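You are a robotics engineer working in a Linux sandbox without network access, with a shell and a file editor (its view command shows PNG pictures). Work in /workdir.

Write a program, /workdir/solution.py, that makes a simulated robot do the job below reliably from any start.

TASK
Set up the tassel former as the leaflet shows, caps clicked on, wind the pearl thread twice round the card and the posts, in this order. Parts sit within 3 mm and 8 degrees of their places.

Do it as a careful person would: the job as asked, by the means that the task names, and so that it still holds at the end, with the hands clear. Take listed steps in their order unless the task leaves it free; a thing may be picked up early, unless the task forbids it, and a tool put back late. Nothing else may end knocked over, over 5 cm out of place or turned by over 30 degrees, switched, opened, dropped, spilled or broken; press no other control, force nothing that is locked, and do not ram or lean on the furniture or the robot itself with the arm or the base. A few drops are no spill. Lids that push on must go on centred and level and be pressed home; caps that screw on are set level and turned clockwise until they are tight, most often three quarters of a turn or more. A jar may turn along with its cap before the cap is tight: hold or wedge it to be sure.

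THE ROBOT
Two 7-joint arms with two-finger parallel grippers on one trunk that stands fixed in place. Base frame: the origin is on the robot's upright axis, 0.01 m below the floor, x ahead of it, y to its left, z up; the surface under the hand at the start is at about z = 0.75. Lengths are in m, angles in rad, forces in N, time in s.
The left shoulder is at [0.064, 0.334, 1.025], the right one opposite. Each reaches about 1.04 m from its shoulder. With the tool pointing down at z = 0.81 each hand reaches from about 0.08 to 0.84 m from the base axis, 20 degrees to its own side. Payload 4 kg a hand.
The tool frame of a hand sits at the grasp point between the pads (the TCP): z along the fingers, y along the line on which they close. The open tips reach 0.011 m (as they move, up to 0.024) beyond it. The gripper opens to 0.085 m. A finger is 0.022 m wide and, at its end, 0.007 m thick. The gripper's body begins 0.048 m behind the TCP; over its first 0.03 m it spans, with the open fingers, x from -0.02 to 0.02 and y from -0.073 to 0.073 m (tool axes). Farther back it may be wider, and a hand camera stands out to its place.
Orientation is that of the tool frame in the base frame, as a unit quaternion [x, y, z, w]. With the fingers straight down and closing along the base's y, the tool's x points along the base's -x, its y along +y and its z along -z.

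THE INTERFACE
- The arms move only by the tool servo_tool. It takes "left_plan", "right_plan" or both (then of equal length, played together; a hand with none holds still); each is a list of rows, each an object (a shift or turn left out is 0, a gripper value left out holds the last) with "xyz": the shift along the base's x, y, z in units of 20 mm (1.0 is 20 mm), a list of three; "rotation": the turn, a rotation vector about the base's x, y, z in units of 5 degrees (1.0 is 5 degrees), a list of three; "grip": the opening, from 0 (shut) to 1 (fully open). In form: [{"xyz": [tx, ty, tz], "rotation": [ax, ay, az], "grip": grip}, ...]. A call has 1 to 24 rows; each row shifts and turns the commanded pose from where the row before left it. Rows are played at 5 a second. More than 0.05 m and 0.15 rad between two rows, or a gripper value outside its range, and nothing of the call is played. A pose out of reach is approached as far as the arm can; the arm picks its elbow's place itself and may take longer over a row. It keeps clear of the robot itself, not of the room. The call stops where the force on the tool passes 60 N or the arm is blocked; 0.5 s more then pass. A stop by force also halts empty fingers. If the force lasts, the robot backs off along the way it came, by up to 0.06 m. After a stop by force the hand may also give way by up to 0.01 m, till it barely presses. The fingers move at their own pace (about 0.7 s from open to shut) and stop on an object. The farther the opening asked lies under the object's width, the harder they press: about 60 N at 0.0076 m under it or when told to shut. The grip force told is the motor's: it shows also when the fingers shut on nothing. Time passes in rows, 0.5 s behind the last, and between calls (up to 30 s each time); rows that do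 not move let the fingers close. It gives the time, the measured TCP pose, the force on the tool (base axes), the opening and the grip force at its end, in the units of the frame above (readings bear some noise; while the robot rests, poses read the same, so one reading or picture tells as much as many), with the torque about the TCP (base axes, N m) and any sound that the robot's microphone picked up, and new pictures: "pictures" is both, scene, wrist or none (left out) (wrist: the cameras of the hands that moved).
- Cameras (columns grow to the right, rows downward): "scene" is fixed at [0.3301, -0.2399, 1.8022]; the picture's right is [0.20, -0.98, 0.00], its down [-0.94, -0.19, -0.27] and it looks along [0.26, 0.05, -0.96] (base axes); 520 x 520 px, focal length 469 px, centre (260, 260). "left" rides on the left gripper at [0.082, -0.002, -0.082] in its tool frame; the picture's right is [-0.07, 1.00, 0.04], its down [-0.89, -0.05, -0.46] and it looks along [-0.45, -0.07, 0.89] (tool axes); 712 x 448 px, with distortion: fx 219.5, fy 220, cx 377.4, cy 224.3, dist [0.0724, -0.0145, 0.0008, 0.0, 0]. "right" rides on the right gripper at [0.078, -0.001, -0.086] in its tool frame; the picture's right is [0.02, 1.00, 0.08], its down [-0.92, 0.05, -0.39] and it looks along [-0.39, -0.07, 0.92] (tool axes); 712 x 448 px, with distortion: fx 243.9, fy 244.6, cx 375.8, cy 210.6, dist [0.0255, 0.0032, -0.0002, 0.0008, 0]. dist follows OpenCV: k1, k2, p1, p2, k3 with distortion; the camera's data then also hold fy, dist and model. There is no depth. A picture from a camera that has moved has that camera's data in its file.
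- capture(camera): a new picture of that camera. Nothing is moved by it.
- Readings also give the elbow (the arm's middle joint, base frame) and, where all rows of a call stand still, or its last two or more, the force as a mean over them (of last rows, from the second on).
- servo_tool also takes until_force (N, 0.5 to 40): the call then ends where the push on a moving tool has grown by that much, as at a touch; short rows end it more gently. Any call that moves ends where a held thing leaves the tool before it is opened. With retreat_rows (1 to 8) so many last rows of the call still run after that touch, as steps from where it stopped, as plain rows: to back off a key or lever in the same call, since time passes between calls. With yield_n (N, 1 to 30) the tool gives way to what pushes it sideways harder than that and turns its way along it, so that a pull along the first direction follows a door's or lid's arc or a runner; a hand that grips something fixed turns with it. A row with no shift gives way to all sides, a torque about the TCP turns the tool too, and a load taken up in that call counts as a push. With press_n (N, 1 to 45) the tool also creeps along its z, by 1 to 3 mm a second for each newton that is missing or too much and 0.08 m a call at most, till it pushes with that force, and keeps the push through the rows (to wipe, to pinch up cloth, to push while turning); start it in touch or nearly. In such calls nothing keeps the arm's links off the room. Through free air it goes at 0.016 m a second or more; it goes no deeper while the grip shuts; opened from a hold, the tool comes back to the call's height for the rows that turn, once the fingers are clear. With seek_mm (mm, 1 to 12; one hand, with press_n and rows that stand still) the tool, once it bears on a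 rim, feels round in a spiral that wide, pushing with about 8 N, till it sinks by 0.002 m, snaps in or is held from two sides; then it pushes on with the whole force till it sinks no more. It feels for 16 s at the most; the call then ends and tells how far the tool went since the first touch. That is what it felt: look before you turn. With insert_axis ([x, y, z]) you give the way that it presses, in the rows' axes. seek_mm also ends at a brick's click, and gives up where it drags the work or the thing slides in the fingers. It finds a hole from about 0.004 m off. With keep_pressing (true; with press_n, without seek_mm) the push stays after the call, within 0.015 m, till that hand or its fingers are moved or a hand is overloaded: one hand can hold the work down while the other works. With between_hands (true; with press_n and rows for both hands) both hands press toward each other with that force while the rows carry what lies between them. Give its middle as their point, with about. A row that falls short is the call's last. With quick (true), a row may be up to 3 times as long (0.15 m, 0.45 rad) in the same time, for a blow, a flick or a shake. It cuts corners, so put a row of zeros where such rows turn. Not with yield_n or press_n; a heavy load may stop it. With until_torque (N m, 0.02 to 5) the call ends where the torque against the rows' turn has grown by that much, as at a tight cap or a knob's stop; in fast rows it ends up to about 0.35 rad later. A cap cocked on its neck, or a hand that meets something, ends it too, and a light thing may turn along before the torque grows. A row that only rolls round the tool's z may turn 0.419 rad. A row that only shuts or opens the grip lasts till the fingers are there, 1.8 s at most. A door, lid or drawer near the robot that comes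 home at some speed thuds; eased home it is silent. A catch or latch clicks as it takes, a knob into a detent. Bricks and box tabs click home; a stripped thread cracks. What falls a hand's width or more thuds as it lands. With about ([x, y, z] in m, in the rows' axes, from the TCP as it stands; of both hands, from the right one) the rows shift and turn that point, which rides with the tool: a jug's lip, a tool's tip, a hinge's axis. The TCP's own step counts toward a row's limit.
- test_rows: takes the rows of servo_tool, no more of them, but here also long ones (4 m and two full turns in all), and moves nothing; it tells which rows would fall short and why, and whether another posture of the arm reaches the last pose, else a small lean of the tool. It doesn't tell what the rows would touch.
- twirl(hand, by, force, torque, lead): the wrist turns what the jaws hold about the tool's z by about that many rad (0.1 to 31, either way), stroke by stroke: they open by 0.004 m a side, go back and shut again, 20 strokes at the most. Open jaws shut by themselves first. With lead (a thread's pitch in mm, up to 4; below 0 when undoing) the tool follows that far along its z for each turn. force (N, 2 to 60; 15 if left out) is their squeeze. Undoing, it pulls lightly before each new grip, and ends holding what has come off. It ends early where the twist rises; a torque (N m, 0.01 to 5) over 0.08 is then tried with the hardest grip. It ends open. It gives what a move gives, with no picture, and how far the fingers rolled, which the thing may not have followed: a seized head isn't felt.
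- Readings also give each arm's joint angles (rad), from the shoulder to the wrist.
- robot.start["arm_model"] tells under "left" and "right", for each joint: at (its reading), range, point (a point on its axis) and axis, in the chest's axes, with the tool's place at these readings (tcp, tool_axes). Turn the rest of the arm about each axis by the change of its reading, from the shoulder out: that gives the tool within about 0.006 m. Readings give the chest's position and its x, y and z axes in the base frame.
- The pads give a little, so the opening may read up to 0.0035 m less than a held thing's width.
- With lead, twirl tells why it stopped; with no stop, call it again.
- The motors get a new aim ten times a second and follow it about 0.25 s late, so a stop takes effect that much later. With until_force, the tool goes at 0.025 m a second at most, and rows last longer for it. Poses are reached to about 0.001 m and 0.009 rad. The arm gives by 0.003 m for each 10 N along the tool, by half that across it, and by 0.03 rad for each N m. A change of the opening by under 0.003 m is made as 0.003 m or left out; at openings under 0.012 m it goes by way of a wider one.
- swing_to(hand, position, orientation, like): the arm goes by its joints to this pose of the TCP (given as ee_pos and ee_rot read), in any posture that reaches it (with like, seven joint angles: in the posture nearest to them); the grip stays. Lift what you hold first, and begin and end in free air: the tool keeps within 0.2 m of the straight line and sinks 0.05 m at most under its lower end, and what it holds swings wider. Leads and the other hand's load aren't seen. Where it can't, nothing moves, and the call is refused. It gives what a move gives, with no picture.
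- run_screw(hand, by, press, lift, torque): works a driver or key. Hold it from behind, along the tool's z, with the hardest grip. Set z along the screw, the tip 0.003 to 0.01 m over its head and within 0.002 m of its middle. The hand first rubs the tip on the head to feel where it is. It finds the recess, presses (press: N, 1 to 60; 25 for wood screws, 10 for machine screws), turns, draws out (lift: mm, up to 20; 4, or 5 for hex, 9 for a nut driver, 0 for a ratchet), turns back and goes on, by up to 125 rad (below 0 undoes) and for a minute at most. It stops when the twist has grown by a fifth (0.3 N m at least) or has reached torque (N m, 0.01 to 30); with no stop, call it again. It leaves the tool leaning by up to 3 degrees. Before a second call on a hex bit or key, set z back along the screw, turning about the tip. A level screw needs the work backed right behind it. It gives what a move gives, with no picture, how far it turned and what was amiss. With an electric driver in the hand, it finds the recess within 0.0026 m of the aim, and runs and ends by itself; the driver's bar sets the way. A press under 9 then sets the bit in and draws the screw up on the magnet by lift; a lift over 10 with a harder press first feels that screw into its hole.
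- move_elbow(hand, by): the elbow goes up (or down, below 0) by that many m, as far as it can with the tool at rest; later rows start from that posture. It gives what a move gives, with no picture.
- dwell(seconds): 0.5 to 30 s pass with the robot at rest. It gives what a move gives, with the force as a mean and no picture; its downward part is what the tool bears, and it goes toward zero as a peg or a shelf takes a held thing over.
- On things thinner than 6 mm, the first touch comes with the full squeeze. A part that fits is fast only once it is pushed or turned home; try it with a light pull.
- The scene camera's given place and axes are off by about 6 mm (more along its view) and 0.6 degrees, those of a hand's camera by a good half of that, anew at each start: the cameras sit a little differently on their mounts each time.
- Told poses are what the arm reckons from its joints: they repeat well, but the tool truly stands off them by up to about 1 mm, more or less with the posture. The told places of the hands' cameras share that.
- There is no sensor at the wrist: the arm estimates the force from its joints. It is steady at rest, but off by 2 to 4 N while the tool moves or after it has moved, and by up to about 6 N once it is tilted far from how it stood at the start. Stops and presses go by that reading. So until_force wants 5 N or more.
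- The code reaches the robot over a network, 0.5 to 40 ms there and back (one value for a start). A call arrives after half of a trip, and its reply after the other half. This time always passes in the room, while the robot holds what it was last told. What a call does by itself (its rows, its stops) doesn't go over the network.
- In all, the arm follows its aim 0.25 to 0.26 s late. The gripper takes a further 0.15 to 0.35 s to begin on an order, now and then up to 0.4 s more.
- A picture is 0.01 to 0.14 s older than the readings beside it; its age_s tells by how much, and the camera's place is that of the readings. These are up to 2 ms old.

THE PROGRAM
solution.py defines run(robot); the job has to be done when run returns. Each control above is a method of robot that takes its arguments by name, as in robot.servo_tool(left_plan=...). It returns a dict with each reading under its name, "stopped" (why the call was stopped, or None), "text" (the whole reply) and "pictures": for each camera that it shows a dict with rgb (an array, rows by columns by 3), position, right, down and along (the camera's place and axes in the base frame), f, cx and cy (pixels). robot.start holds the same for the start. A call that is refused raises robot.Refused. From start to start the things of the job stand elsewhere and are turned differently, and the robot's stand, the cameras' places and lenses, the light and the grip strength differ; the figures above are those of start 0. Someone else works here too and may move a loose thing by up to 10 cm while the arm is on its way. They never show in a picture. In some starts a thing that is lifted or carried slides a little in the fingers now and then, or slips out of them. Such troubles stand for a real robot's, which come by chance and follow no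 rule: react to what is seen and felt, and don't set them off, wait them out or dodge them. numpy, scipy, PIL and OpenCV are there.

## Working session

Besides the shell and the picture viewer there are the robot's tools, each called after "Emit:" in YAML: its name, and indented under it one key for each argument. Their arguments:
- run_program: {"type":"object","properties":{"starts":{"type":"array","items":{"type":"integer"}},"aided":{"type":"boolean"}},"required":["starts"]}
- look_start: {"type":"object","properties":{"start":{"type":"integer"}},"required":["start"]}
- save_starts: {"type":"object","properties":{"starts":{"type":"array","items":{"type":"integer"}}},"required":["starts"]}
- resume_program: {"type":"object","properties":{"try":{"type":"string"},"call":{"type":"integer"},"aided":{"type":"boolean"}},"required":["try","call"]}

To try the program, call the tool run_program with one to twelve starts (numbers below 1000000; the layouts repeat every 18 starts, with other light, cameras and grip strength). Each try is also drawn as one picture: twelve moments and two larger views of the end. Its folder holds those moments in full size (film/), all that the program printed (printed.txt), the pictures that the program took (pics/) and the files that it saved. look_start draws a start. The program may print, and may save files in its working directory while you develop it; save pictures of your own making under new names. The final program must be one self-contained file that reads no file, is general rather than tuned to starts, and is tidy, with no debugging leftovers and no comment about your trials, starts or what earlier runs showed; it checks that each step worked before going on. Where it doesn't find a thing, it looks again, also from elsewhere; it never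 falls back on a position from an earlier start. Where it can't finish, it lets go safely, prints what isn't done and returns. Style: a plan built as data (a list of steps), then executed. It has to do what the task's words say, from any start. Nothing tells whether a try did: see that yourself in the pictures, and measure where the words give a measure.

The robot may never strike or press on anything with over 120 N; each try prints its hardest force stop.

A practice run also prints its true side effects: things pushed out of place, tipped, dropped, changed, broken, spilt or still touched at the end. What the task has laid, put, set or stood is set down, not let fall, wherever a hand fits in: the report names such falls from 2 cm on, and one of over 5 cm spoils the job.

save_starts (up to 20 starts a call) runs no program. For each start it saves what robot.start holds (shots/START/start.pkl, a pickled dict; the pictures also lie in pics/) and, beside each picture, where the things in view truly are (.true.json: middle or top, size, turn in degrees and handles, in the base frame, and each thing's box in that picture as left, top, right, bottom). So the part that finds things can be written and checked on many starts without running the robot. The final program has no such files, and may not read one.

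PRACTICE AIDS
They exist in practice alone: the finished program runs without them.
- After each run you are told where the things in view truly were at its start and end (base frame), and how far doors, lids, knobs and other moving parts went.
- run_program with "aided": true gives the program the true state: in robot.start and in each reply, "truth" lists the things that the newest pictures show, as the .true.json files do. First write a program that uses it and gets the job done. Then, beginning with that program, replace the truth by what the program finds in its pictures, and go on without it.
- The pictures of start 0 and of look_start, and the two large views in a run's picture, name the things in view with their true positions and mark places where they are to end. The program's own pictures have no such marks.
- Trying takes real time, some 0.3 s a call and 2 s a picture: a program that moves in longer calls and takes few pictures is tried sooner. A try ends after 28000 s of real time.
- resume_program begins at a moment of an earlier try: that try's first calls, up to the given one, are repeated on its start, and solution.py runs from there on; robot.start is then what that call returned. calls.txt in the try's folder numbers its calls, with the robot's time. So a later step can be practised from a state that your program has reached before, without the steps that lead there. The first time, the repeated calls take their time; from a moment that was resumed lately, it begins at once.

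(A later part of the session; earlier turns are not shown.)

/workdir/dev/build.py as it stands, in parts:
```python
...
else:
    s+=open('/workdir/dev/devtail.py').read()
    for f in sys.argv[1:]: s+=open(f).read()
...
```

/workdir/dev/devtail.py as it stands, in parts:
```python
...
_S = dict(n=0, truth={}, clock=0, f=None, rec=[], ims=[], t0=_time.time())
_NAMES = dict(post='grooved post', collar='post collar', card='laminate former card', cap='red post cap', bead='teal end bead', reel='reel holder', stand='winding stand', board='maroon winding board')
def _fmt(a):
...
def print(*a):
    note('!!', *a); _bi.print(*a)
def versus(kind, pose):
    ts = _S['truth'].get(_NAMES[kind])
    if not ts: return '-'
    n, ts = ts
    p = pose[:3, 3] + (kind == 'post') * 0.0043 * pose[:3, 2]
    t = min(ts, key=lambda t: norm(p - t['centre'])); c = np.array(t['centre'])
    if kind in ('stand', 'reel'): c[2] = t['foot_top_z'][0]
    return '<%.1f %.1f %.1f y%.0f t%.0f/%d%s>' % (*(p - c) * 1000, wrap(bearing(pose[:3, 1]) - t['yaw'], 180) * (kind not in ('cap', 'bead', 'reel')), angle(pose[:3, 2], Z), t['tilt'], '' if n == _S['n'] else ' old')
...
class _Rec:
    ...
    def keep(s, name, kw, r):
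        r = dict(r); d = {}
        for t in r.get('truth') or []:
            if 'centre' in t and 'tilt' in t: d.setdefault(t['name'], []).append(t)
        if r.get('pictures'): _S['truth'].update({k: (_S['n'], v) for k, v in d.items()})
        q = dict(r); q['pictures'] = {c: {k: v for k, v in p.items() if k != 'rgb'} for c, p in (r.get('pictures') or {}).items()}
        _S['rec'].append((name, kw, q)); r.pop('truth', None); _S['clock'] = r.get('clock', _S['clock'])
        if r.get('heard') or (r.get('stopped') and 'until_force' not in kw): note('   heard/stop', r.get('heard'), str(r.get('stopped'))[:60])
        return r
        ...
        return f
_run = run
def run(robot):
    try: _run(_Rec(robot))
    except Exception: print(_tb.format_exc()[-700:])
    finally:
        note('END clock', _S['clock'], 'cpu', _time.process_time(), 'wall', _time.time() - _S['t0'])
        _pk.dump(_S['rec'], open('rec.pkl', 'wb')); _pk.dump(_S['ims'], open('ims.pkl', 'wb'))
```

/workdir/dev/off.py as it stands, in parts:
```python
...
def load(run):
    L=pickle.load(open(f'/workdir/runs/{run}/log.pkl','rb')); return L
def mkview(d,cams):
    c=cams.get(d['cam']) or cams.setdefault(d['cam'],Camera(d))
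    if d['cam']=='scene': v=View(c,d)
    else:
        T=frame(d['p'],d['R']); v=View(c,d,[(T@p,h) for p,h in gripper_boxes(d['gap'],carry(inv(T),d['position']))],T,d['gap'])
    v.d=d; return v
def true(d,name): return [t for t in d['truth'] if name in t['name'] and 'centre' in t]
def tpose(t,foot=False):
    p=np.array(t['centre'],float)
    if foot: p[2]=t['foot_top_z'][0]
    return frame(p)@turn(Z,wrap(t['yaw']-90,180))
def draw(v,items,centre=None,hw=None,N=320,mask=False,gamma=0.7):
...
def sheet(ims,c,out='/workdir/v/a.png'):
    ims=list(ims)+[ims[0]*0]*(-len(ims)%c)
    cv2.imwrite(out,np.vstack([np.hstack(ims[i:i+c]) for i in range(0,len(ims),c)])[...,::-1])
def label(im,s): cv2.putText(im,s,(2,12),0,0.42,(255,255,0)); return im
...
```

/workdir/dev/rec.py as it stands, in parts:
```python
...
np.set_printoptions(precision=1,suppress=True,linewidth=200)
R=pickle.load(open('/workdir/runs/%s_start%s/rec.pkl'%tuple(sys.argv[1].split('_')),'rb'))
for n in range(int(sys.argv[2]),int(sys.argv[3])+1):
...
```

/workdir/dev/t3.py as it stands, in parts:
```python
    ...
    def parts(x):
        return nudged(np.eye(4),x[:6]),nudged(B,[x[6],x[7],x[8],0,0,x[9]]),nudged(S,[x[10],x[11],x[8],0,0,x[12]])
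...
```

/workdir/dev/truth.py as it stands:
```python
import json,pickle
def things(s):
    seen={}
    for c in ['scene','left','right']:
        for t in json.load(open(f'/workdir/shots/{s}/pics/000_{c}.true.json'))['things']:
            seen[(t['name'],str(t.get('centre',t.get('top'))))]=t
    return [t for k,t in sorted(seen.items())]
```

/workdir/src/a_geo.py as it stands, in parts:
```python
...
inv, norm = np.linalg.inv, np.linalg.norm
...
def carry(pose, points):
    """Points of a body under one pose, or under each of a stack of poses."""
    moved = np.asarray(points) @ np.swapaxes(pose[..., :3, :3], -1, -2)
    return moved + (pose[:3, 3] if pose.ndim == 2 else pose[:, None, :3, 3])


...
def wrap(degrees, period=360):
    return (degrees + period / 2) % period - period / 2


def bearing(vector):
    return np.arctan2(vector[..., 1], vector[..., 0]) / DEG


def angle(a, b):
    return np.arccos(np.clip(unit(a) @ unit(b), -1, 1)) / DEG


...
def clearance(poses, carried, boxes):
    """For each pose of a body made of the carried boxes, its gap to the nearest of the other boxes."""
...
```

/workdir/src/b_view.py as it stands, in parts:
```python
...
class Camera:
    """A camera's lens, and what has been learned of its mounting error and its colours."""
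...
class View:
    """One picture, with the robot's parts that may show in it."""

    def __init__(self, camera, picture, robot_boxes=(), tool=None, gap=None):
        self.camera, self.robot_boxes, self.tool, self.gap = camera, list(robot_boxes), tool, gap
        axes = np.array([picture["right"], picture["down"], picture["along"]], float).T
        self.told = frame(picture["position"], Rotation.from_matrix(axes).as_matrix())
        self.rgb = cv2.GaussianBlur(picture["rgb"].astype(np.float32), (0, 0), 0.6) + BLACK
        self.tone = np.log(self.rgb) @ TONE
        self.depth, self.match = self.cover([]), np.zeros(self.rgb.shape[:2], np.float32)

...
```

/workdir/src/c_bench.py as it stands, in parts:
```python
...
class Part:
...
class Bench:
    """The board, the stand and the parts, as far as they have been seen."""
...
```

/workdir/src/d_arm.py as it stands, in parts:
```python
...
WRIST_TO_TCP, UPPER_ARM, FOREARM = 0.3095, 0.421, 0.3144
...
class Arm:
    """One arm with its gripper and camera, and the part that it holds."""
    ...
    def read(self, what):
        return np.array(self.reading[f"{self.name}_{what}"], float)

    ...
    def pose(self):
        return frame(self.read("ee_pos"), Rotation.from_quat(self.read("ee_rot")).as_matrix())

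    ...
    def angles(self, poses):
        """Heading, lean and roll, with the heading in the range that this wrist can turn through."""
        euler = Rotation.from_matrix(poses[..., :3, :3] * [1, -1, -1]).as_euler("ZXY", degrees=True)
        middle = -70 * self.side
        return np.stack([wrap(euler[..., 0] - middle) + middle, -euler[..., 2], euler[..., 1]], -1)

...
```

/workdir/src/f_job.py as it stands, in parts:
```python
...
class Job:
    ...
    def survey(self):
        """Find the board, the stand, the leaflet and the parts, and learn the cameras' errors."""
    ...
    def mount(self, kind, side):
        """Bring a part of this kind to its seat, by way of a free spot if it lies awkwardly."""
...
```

```bash
cd /workdir && python3 - <<'E'
s=open('dev/devtail.py').read()
s=s.replace("_run = run\n","""_run, _init, _look = run, Job.__init__, Arm.look
def _init2(job, robot):
    _init(job, robot); _S['job'] = job; _S['stash'] = []
def _look2(arm):
    v = _look(arm); v.n, v.name = _S['n'], arm.name; return v
Job.__init__, Arm.look = _init2, _look2
def stash(tag, views=(), part=None, **more):
    job = _S['job']; b = job.bench
    if b is None: return
    ix = lambda p: b.parts.index(p) if p in b.parts else None
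    _S['stash'].append(copy.deepcopy(dict(n=_S['n'], tag=tag, more=more, part=ix(part), truth=_S['truth'],
        bench={k: v for k, v in vars(b).items() if k not in ('shapes', 'parts')}, parts=[{k: v for k, v in vars(p).items() if k != 'shape'} for p in b.parts],
        job={k: v for k, v in vars(job).items() if k not in ('arms', 'left', 'right', 'bench')},
        views=[dict(n=v.n, name=v.name, told=v.told, robot_boxes=v.robot_boxes, tool=v.tool, gap=v.gap) for v in views],
        arms={a.name: dict(part=ix(a.part), hold=a.hold, width=a.width, cam={k: getattr(a.camera, k) for k in ('mount', 'white', 'felt')}) for a in job.arms})))
""").replace("_pk.dump(_S['ims'], open('ims.pkl', 'wb'))","_pk.dump(_S['ims'], open('ims.pkl', 'wb')); _pk.dump(_S['stash'], open('stash.pkl', 'wb'))")
open('dev/devtail.py','w').write(s)
E
cat >> dev/off.py <<'E'
import os
def rdir(run): return '/workdir/runs/%s_start%s'%tuple(run.split('_'))
_NAMES = dict(post='grooved post', collar='post collar', card='laminate former card', cap='red post cap', bead='teal end bead', reel='reel holder', stand='winding stand', board='maroon winding board')
def reply(run,R,n):
    r=dict(R[n][2]); r['pictures']={c:dict(p,rgb=cv2.imread('%s/pics/%03d_%s.png'%(rdir(run),n,c))[...,::-1].copy()) for c,p in r['pictures'].items()}; return r
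class Fake:
    class Refused(Exception): pass
    class End(BaseException): pass
    def __init__(s,run,stop=9999):
        s.run,s.n,s.stop=run,0,stop; s.R=pickle.load(open(rdir(run)+'/rec.pkl','rb')); s.start=reply(run,s.R,0)
    def __getattr__(s,name):
        def f(**kw):
            s.n+=1
            if s.n>s.stop or s.R[s.n][0]!=name: raise s.End((s.n,name))
            return reply(s.run,s.R,s.n)
        return f
def note(*a): pass
show=stash=versus=note
def stashes(run,tag='',lo=0,hi=9999):
    fk=Fake(run); job=Job(fk)
    for s in pickle.load(open(rdir(run)+'/stash.pkl','rb')):
        if tag not in s['tag'] or not lo<=s['n']<=hi: continue
        b=job.bench=Bench(s['bench']['board'],s['bench']['stand'],s['bench']['scale']); vars(b).update(s['bench']); vars(job).update(s['job'])
        for d in s['parts']:
            p=Part(d['kind'],b.shapes[d['kind']],d['pose']); vars(p).update(d); b.parts.append(p)
        for n in range(s['n']+1): job.right.reading.update({k:v for k,v in fk.R[n][2].items() if k!='pictures'})
        for a in job.arms:
            d=s['arms'][a.name]; vars(a.camera).update(d['cam']); a.hold,a.width=d['hold'],d['width']; a.part=None if d['part'] is None else b.parts[d['part']]
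        V=[]
        for d in s['views']:
            v=View(getattr(job,d['name']).camera,reply(run,fk.R,d['n'])['pictures'][d['name']],d['robot_boxes'],d['tool'],d['gap']); v.told=d['told']; v.n=d['n']; V.append(v)
        yield s,job,V,None if s['part'] is None else b.parts[s['part']]
def vs(s,kind,pose):
    n,ts=s['truth'][_NAMES[kind]]; p=pose[:3,3]+(kind=='post')*0.0043*pose[:3,2]; t=min(ts,key=lambda t:norm(p-t['centre'])); c=np.array(t['centre'])
    if kind in('stand','reel'): c[2]=t['foot_top_z'][0]
    return np.r_[(p-c)*1000,wrap(bearing(pose[:3,1])-t['yaw'],180)*(kind not in('cap','bead','reel')),angle(pose[:3,2],Z),t['tilt']]
E
cat > dev/t12.py <<'E'
from off import *
job=Job(Fake('009_0'))
job.survey()
try: job.mount('post',-1)
except Trouble as t:
    tb=sys.exc_info()[2]
    while tb.tb_next: tb=tb.tb_next
    L=tb.tb_frame.f_locals; a=L['arm']
    print(L['start'][:3,3],L['goal'][:3,3],a.angles(L['goal']),[r[0] for r in L['routes']],norm(carry(L['goal'],-WRIST_TO_TCP*Z)-a.shoulder))
    for i,o in enumerate(L['obstacles']): print(i,o[0][:3,3],o[1],clearance(np.array([L['start'],L['goal']]),L['carried'],[o])*1000,clearance(L['way'],L['carried'],[o]).min()) if clearance(L['way'],L['carried'],[o]).min()<.02 else 0
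E
cd dev && python3 t12.py
```

```text
[ WARN:0@0.624] global loadsave.cpp:275 findDecoder imread_('/workdir/runs/009_start0/pics/004_right.png'): can't open/read file: check file path/integrity
Traceback (most recent call last):
  File "/workdir/dev/t12.py", line 3, in <module>
    job.survey()
    ~~~~~~~~~~^^
  File "all", line 1188, in survey
  File "all", line 916, in look
  File "all", line 808, in call
  File "/workdir/dev/off.py", line 82, in f
    return reply(s.run,s.R,s.n)
  File "/workdir/dev/off.py", line 72, in reply
    r=dict(R[n][2]); r['pictures']={c:dict(p,rgb=cv2.imread('%s/pics/%03d_%s.png'%(rdir(run),n,c))[...,::-1].copy()) for c,p in r['pictures'].items()}; return r
                                                 ~~~~~~~~~~~~~~~~~~~~~~~~~~~~~~~~~~~~~~~~~~~~~~~~~^^^^^^^^^^
TypeError: 'NoneType' object is not subscriptable
```

```bash
cd /workdir && ls runs/009_start0/pics | head -30; ls runs/009_start2/pics | wc -l; du -sh runs/009_start2; df -h . | tail -1; head -8 runs/009_start0/calls.txt
```

```text
000_left.json
000_left.png
000_right.json
000_right.png
000_scene.json
000_scene.png
006_right.json
006_right.png
009_right.json
009_right.png
011_right.json
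011_right.png
015_right.json
015_right.png
019_right.json
019_right.png
021_right.json
021_right.png
025_right.json
025_right.png
029_left.json
029_left.png
032_left.json
032_left.png
036_left.json
036_left.png
039_left.json
039_left.png
043_left.json
043_left.png
152
40M	runs/009_start2
/dev/vda        252G  2.5G   79G   3% /
1 11.1 s swing_to
2 20.2 s swing_to
3 22.3 s servo_tool
4 22.3 s capture
5 29.3 s servo_tool
6 29.3 s capture
7 30.8 s servo_tool
8 30.8 s capture
```

```bash
cd /workdir/dev && python3 - <<'E'
s=open('off.py').read()
s=s.replace("def reply(run,R,n):","def pic(run,R,n,c): return sorted(glob.glob('%s/pics/*_%s.png'%(rdir(run),c)),key=lambda f:int(f.split('/')[-1].split('_')[0]))[sum(c in x[2]['pictures'] for x in R[:n])]\ndef reply(run,R,n):").replace("'%s/pics/%03d_%s.png'%(rdir(run),n,c)","pic(run,R,n,c)")
open('off.py','w').write(s)
E
python3 t12.py
```

```text
[0.47 0.34 0.99] [ 0.51 -0.11  0.88] [-53.12  84.     0.  ] [] 0.34765961037617216
```

```bash
cd /workdir && ls runs; cat dev/e4.py | head -70; ls runs/007_start2/film; python3 - <<'E'
import pickle
R=pickle.load(open('/workdir/runs/009_start2/rec.pkl','rb'))
for t in R[0][2]['truth']:
    if any(k in t['name'] for k in('thread','card top','reel','bead')): print(t)
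E
```

```text
002_start14
004_start0
004_start4
005_start2
006_start2
007_start2
008_start0
008_start1
008_start4
008_start5
008_start6
008_start68
008_start7
008_start8
009_start0
009_start2
def run(robot):
    L=Hand(robot,'left');H=Hand(robot,'right')
    H.go([0.5,-0.35,1.0],(0,20))
    tr=H.snap('s',cam='scene')
    s=find(tr,'maroon winding board')[0]['size'][0]/0.48
    st=find(tr,'winding stand')[0]; c=np.array(st['centre']); z0=st['foot_top_z'][0]; c[2]=z0; zt=z0-0.01*s
    ps=wrap(st['yaw']-90,180); u=np.array([-np.sin(np.radians(ps)),np.cos(np.radians(ps)),0]); v=np.cross(u,Z)
    b=np.array(find(L.snap('bead'),'teal end bead')[0]['centre'])
    def pick(h,b,a):
        P=h.tcp(b+att(*a)[:,0]*0.003,a,0.018,0.0046)
        h.go([*P[:2],z0+0.18],a,grip=0.035); h.go(P+Z*0.03); h.snap('bead')
        h.go(P,step=0.01,until_force=8); h.grip(0.014); h.go(P+Z*0.04,step=0.01); h.snap('bead held')
        return P-b
    off=pick(L,b,(0,30))
    spot=c+np.array([-0.06,0.17,0.009])
    L.go(spot+off+Z*0.04,step=0.012); L.go(spot+off,step=0.005,until_force=8); L.grip(0.03); L.go(L.p+Z*0.12,step=0.02); L.snap('bead down')
    L.go([0.45,0.33,1.0],(0,20)); H.snap('s',cam='scene')
    H.go([*spot[:2],z0+0.2],(30,30))
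    b=np.array(find(H.snap('bead'),'teal end bead')[0]['centre'])
    pick(H,b,(40,30))
    A=np.array([ps,25,0]); off=H.tcp([0,0,0],A,0.018,0.0046)
    def at(ang,h):
        t=np.radians(ang); cs,sn=np.cos(t),np.sin(t); a=0.078 if cs>0 else 0.04
        r=(abs(cs/a)**4+abs(sn/0.105)**4)**-0.25
        return c+v*cs*r+u*sn*r+Z*h+off
    H.go(at(100,0.1),A,step=0.012)
    ang=100
    L.go(c+[-0.1,0.3,0.2],(-50,55))
    for end in [270,450,630,810,905]:
        pts=np.array([at(x,0.09) for x in np.arange(ang,end+1,1.)]); d=np.r_[0,np.cumsum(np.linalg.norm(np.diff(pts,axis=0),axis=1))]
        n=int(d[-1]/0.012); q=np.array([np.interp(np.linspace(0,d[-1],n+1)[1:],d,pts[:,i]) for i in range(3)]).T
        H.path([(x,A) for x in q]); ang=end
        show(H.snap('wind'),'winding stand','reel holder','teal end bead'); L.snap('side')
    e=c-v*0.075-u*0.02+Z*0.009
    H.go(e+off+Z*0.03,step=0.01); H.go(e+off,step=0.005,until_force=8); H.grip(0.03); H.go(H.p+[-0.02,0,0.15],step=0.02); H.snap('end'); L.snap('side')
    robot.dwell(seconds=5); show(H.snap('end'),'winding stand','reel holder','teal end bead'); L.snap('side')
    H.go([0.5,-0.35,1.0],(0,20)); L.go([0.45,0.33,1.0],(0,20)); H.snap('s',cam='scene')
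    save()
00_0s.png
01_26s.png
02_46s.png
03_65s.png
04_83s.png
05_102s.png
06_131s.png
07_157s.png
08_183s.png
09_206s.png
10_246s.png
11_268s.png
{'name': 'pearl thread', 'centre': [0.761, 0.244, 0.737], 'corners': [[0.663, 0.323, 0.743], [0.683, 0.164, 0.735], [0.89, 0.127, 0.757], [0.835, 0.334, 0.735]], 'top_z': 0.757}
```

View /workdir/runs/007_start2/film.png

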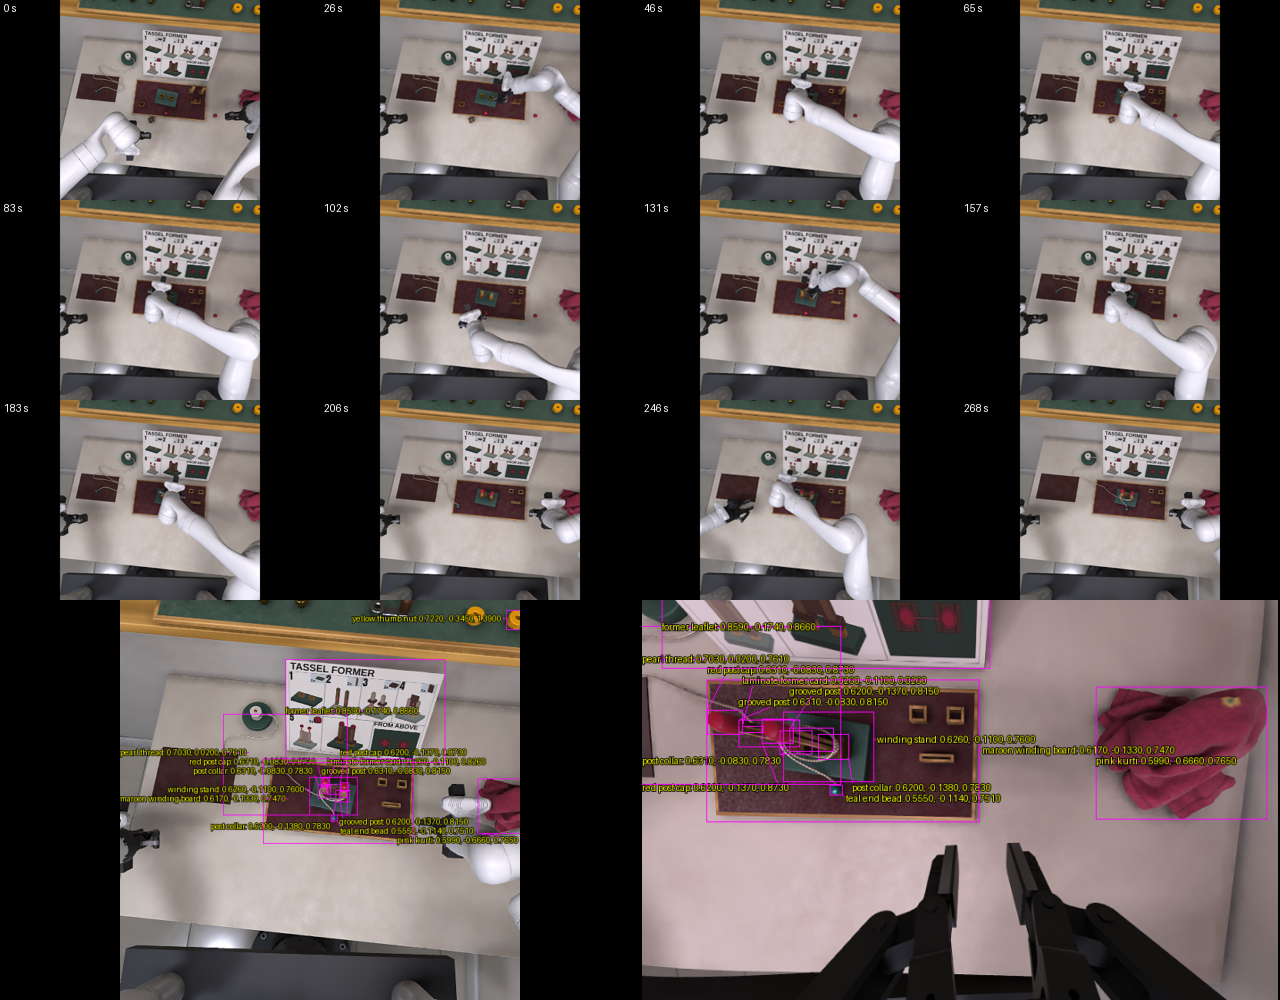

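```bash
cd /workdir/dev && cat > z.py <<'E'
# z.py run:call:x,y,z|kind:halfwidth ...
from off import *
ims=[]; N=int(os.environ.get('N',400))
for a in sys.argv[1:]:
    run,ns,w,hw=(a.split(':')+['',''])[:4]; fk=Fake(run)
    for n in map(int,ns.split(',')):
        if n<0: n=[i for i,x in enumerate(fk.R) if x[2]['pictures']][n]
        while not fk.R[n][2]['pictures']: n-=1
        r=reply(run,fk.R,n); c,p=list(r['pictures'].items())[0]; v=View(Camera(p),p)
        if not w: ims.append(label(draw(v,[]),f'{run} {n}')); continue
        if ',' in w: ctr=np.array(eval(w))
        else: ctr=min([np.array(t['centre']) for t in r['truth'] if t['name']==_NAMES[w]] if 0 else [np.array(t['centre']) for t in r['truth'] if w in t['name']],key=lambda q:norm(q-p['position']))
        ims.append(label(draw(v,[],ctr,float(hw),N),f'{run} {n}'))
sheet(ims,min(len(ims),1600//ims[0].shape[1]))
E
python3 z.py 009_2:75,109:0.631,-0.083,0.862:0.022 009_2:35,37:0.673,-0.264,0.845:0.022
```

```text
(no output)
```

View /workdir/v/a.png

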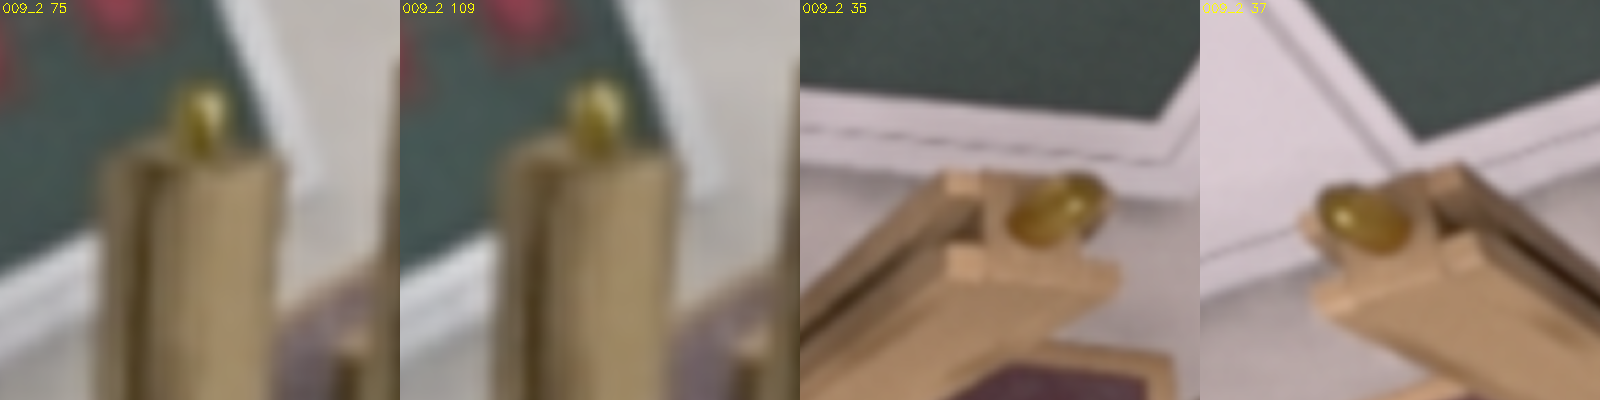

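```bash
cd /workdir/dev && python3 - <<'E'
from off import *
from truth import things
for s in range(18):
    d={'truth':things(s)+things(s+18)}
    try:
        S=tpose(true(d,'stand')[0],True)
        th=true(d,'thread')[0]; c=np.array(th['corners'])
        print(s,'bead end',(c[0]-S[:3,3])[:2],'others',[(x-S[:3,3]).round(2).tolist() for x in c[1:]],'reel',[(np.array(t['centre'])-S[:3,3])[:2] for t in true(d,'reel')][:1],[(np.array(t['centre'])-S[:3,3])[:2] for t in true(d,'bead')][:1],[t['size'] for t in true(d,'reel')][:1])
    except Exception as e: print(s,e)
E
```

```text
0 bead end [-0.    0.46] others [[0.17, 0.29, 0.01], [0.26, 0.51, -0.01], [0.14, 0.57, 0.0]] reel [] [] []
1 bead end [-0.02  0.49] others [[0.03, 0.32, -0.01], [0.2, 0.34, 0.01], [0.09, 0.53, -0.01]] reel [array([0.2 , 0.36])] [array([-0.02,  0.51])] [[0.1, 0.1, 0.046]]
2 bead end [0.04 0.43] others [[0.06, 0.27, -0.01], [0.26, 0.24, 0.01], [0.21, 0.44, -0.01]] reel [] [array([0.03, 0.44])] []
3 bead end [-0.02  0.36] others [[0.18, 0.31, 0.01], [0.21, 0.52, -0.01], [0.05, 0.55, -0.01]] reel [array([0.2 , 0.36])] [array([0.01, 0.51])] [[0.1, 0.1, 0.046]]
4 bead end [-0.03  0.45] others [[-0.02, 0.25, -0.01], [0.19, 0.25, 0.01], [0.17, 0.45, -0.01]] reel [] [array([-0.04,  0.43])] []
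5 bead end [0.14 0.36] others [[0.29, 0.24, 0.01], [0.32, 0.45, -0.01], [0.15, 0.54, -0.0]] reel [] [] []
6 bead end [-0.07  0.35] others [[0.12, 0.22, -0.01], [0.18, 0.29, 0.01], [0.02, 0.42, -0.01]] reel [] [array([-0.05,  0.41])] []
7 bead end [-0.06  0.42] others [[0.02, 0.26, -0.01], [0.26, 0.33, 0.01], [0.15, 0.52, -0.01]] reel [] [array([-0.07,  0.43])] []
8 bead end [-0.01  0.42] others [[0.05, 0.25, -0.01], [0.27, 0.36, 0.01], [0.08, 0.47, -0.01]] reel [array([0.26, 0.39])] [array([-0.  ,  0.42])] [[0.1, 0.1, 0.046]]
9 bead end [-0.08  0.4 ] others [[0.12, 0.26, -0.01], [0.21, 0.38, 0.01], [-0.08, 0.4, -0.0]] reel [] [array([-0.09,  0.4 ])] []
10 bead end [0.1  0.53] others [[0.07, 0.33, -0.01], [0.19, 0.3, 0.01], [0.17, 0.53, -0.01]] reel [array([0.2 , 0.32])] [array([0.09, 0.48])] [[0.1, 0.1, 0.046]]
11 bead end [-0.04  0.49] others [[0.15, 0.31, 0.0], [0.19, 0.33, 0.01], [-0.04, 0.53, 0.0]] reel [] [] []
12 bead end [0.18 0.57] others [[0.22, 0.29, 0.0], [0.27, 0.29, 0.01], [0.24, 0.6, -0.01]] reel [] [] []
13 bead end [-0.01  0.42] others [[0.11, 0.29, -0.01], [0.27, 0.27, 0.01], [0.2, 0.5, -0.01]] reel [] [array([-0.01,  0.43])] []
14 bead end [-0.03  0.35] others [[0.3, 0.24, 0.01], [0.3, 0.24, 0.01], [0.1, 0.56, -0.01]] reel [] [array([-0.04,  0.35])] []
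15 bead end [0.04 0.51] others [[0.02, 0.33, -0.01], [0.19, 0.29, 0.01], [0.15, 0.51, -0.01]] reel [array([0.19, 0.31])] [array([0.04, 0.52])] [[0.1, 0.1, 0.046]]
16 bead end [0.04 0.49] others [[0.08, 0.33, -0.01], [0.24, 0.36, 0.01], [0.16, 0.55, -0.01]] reel [] [] []
17 bead end [0.01 0.5 ] others [[0.07, 0.4, -0.01], [0.19, 0.35, 0.01], [0.15, 0.6, -0.01]] reel [] [] []
```

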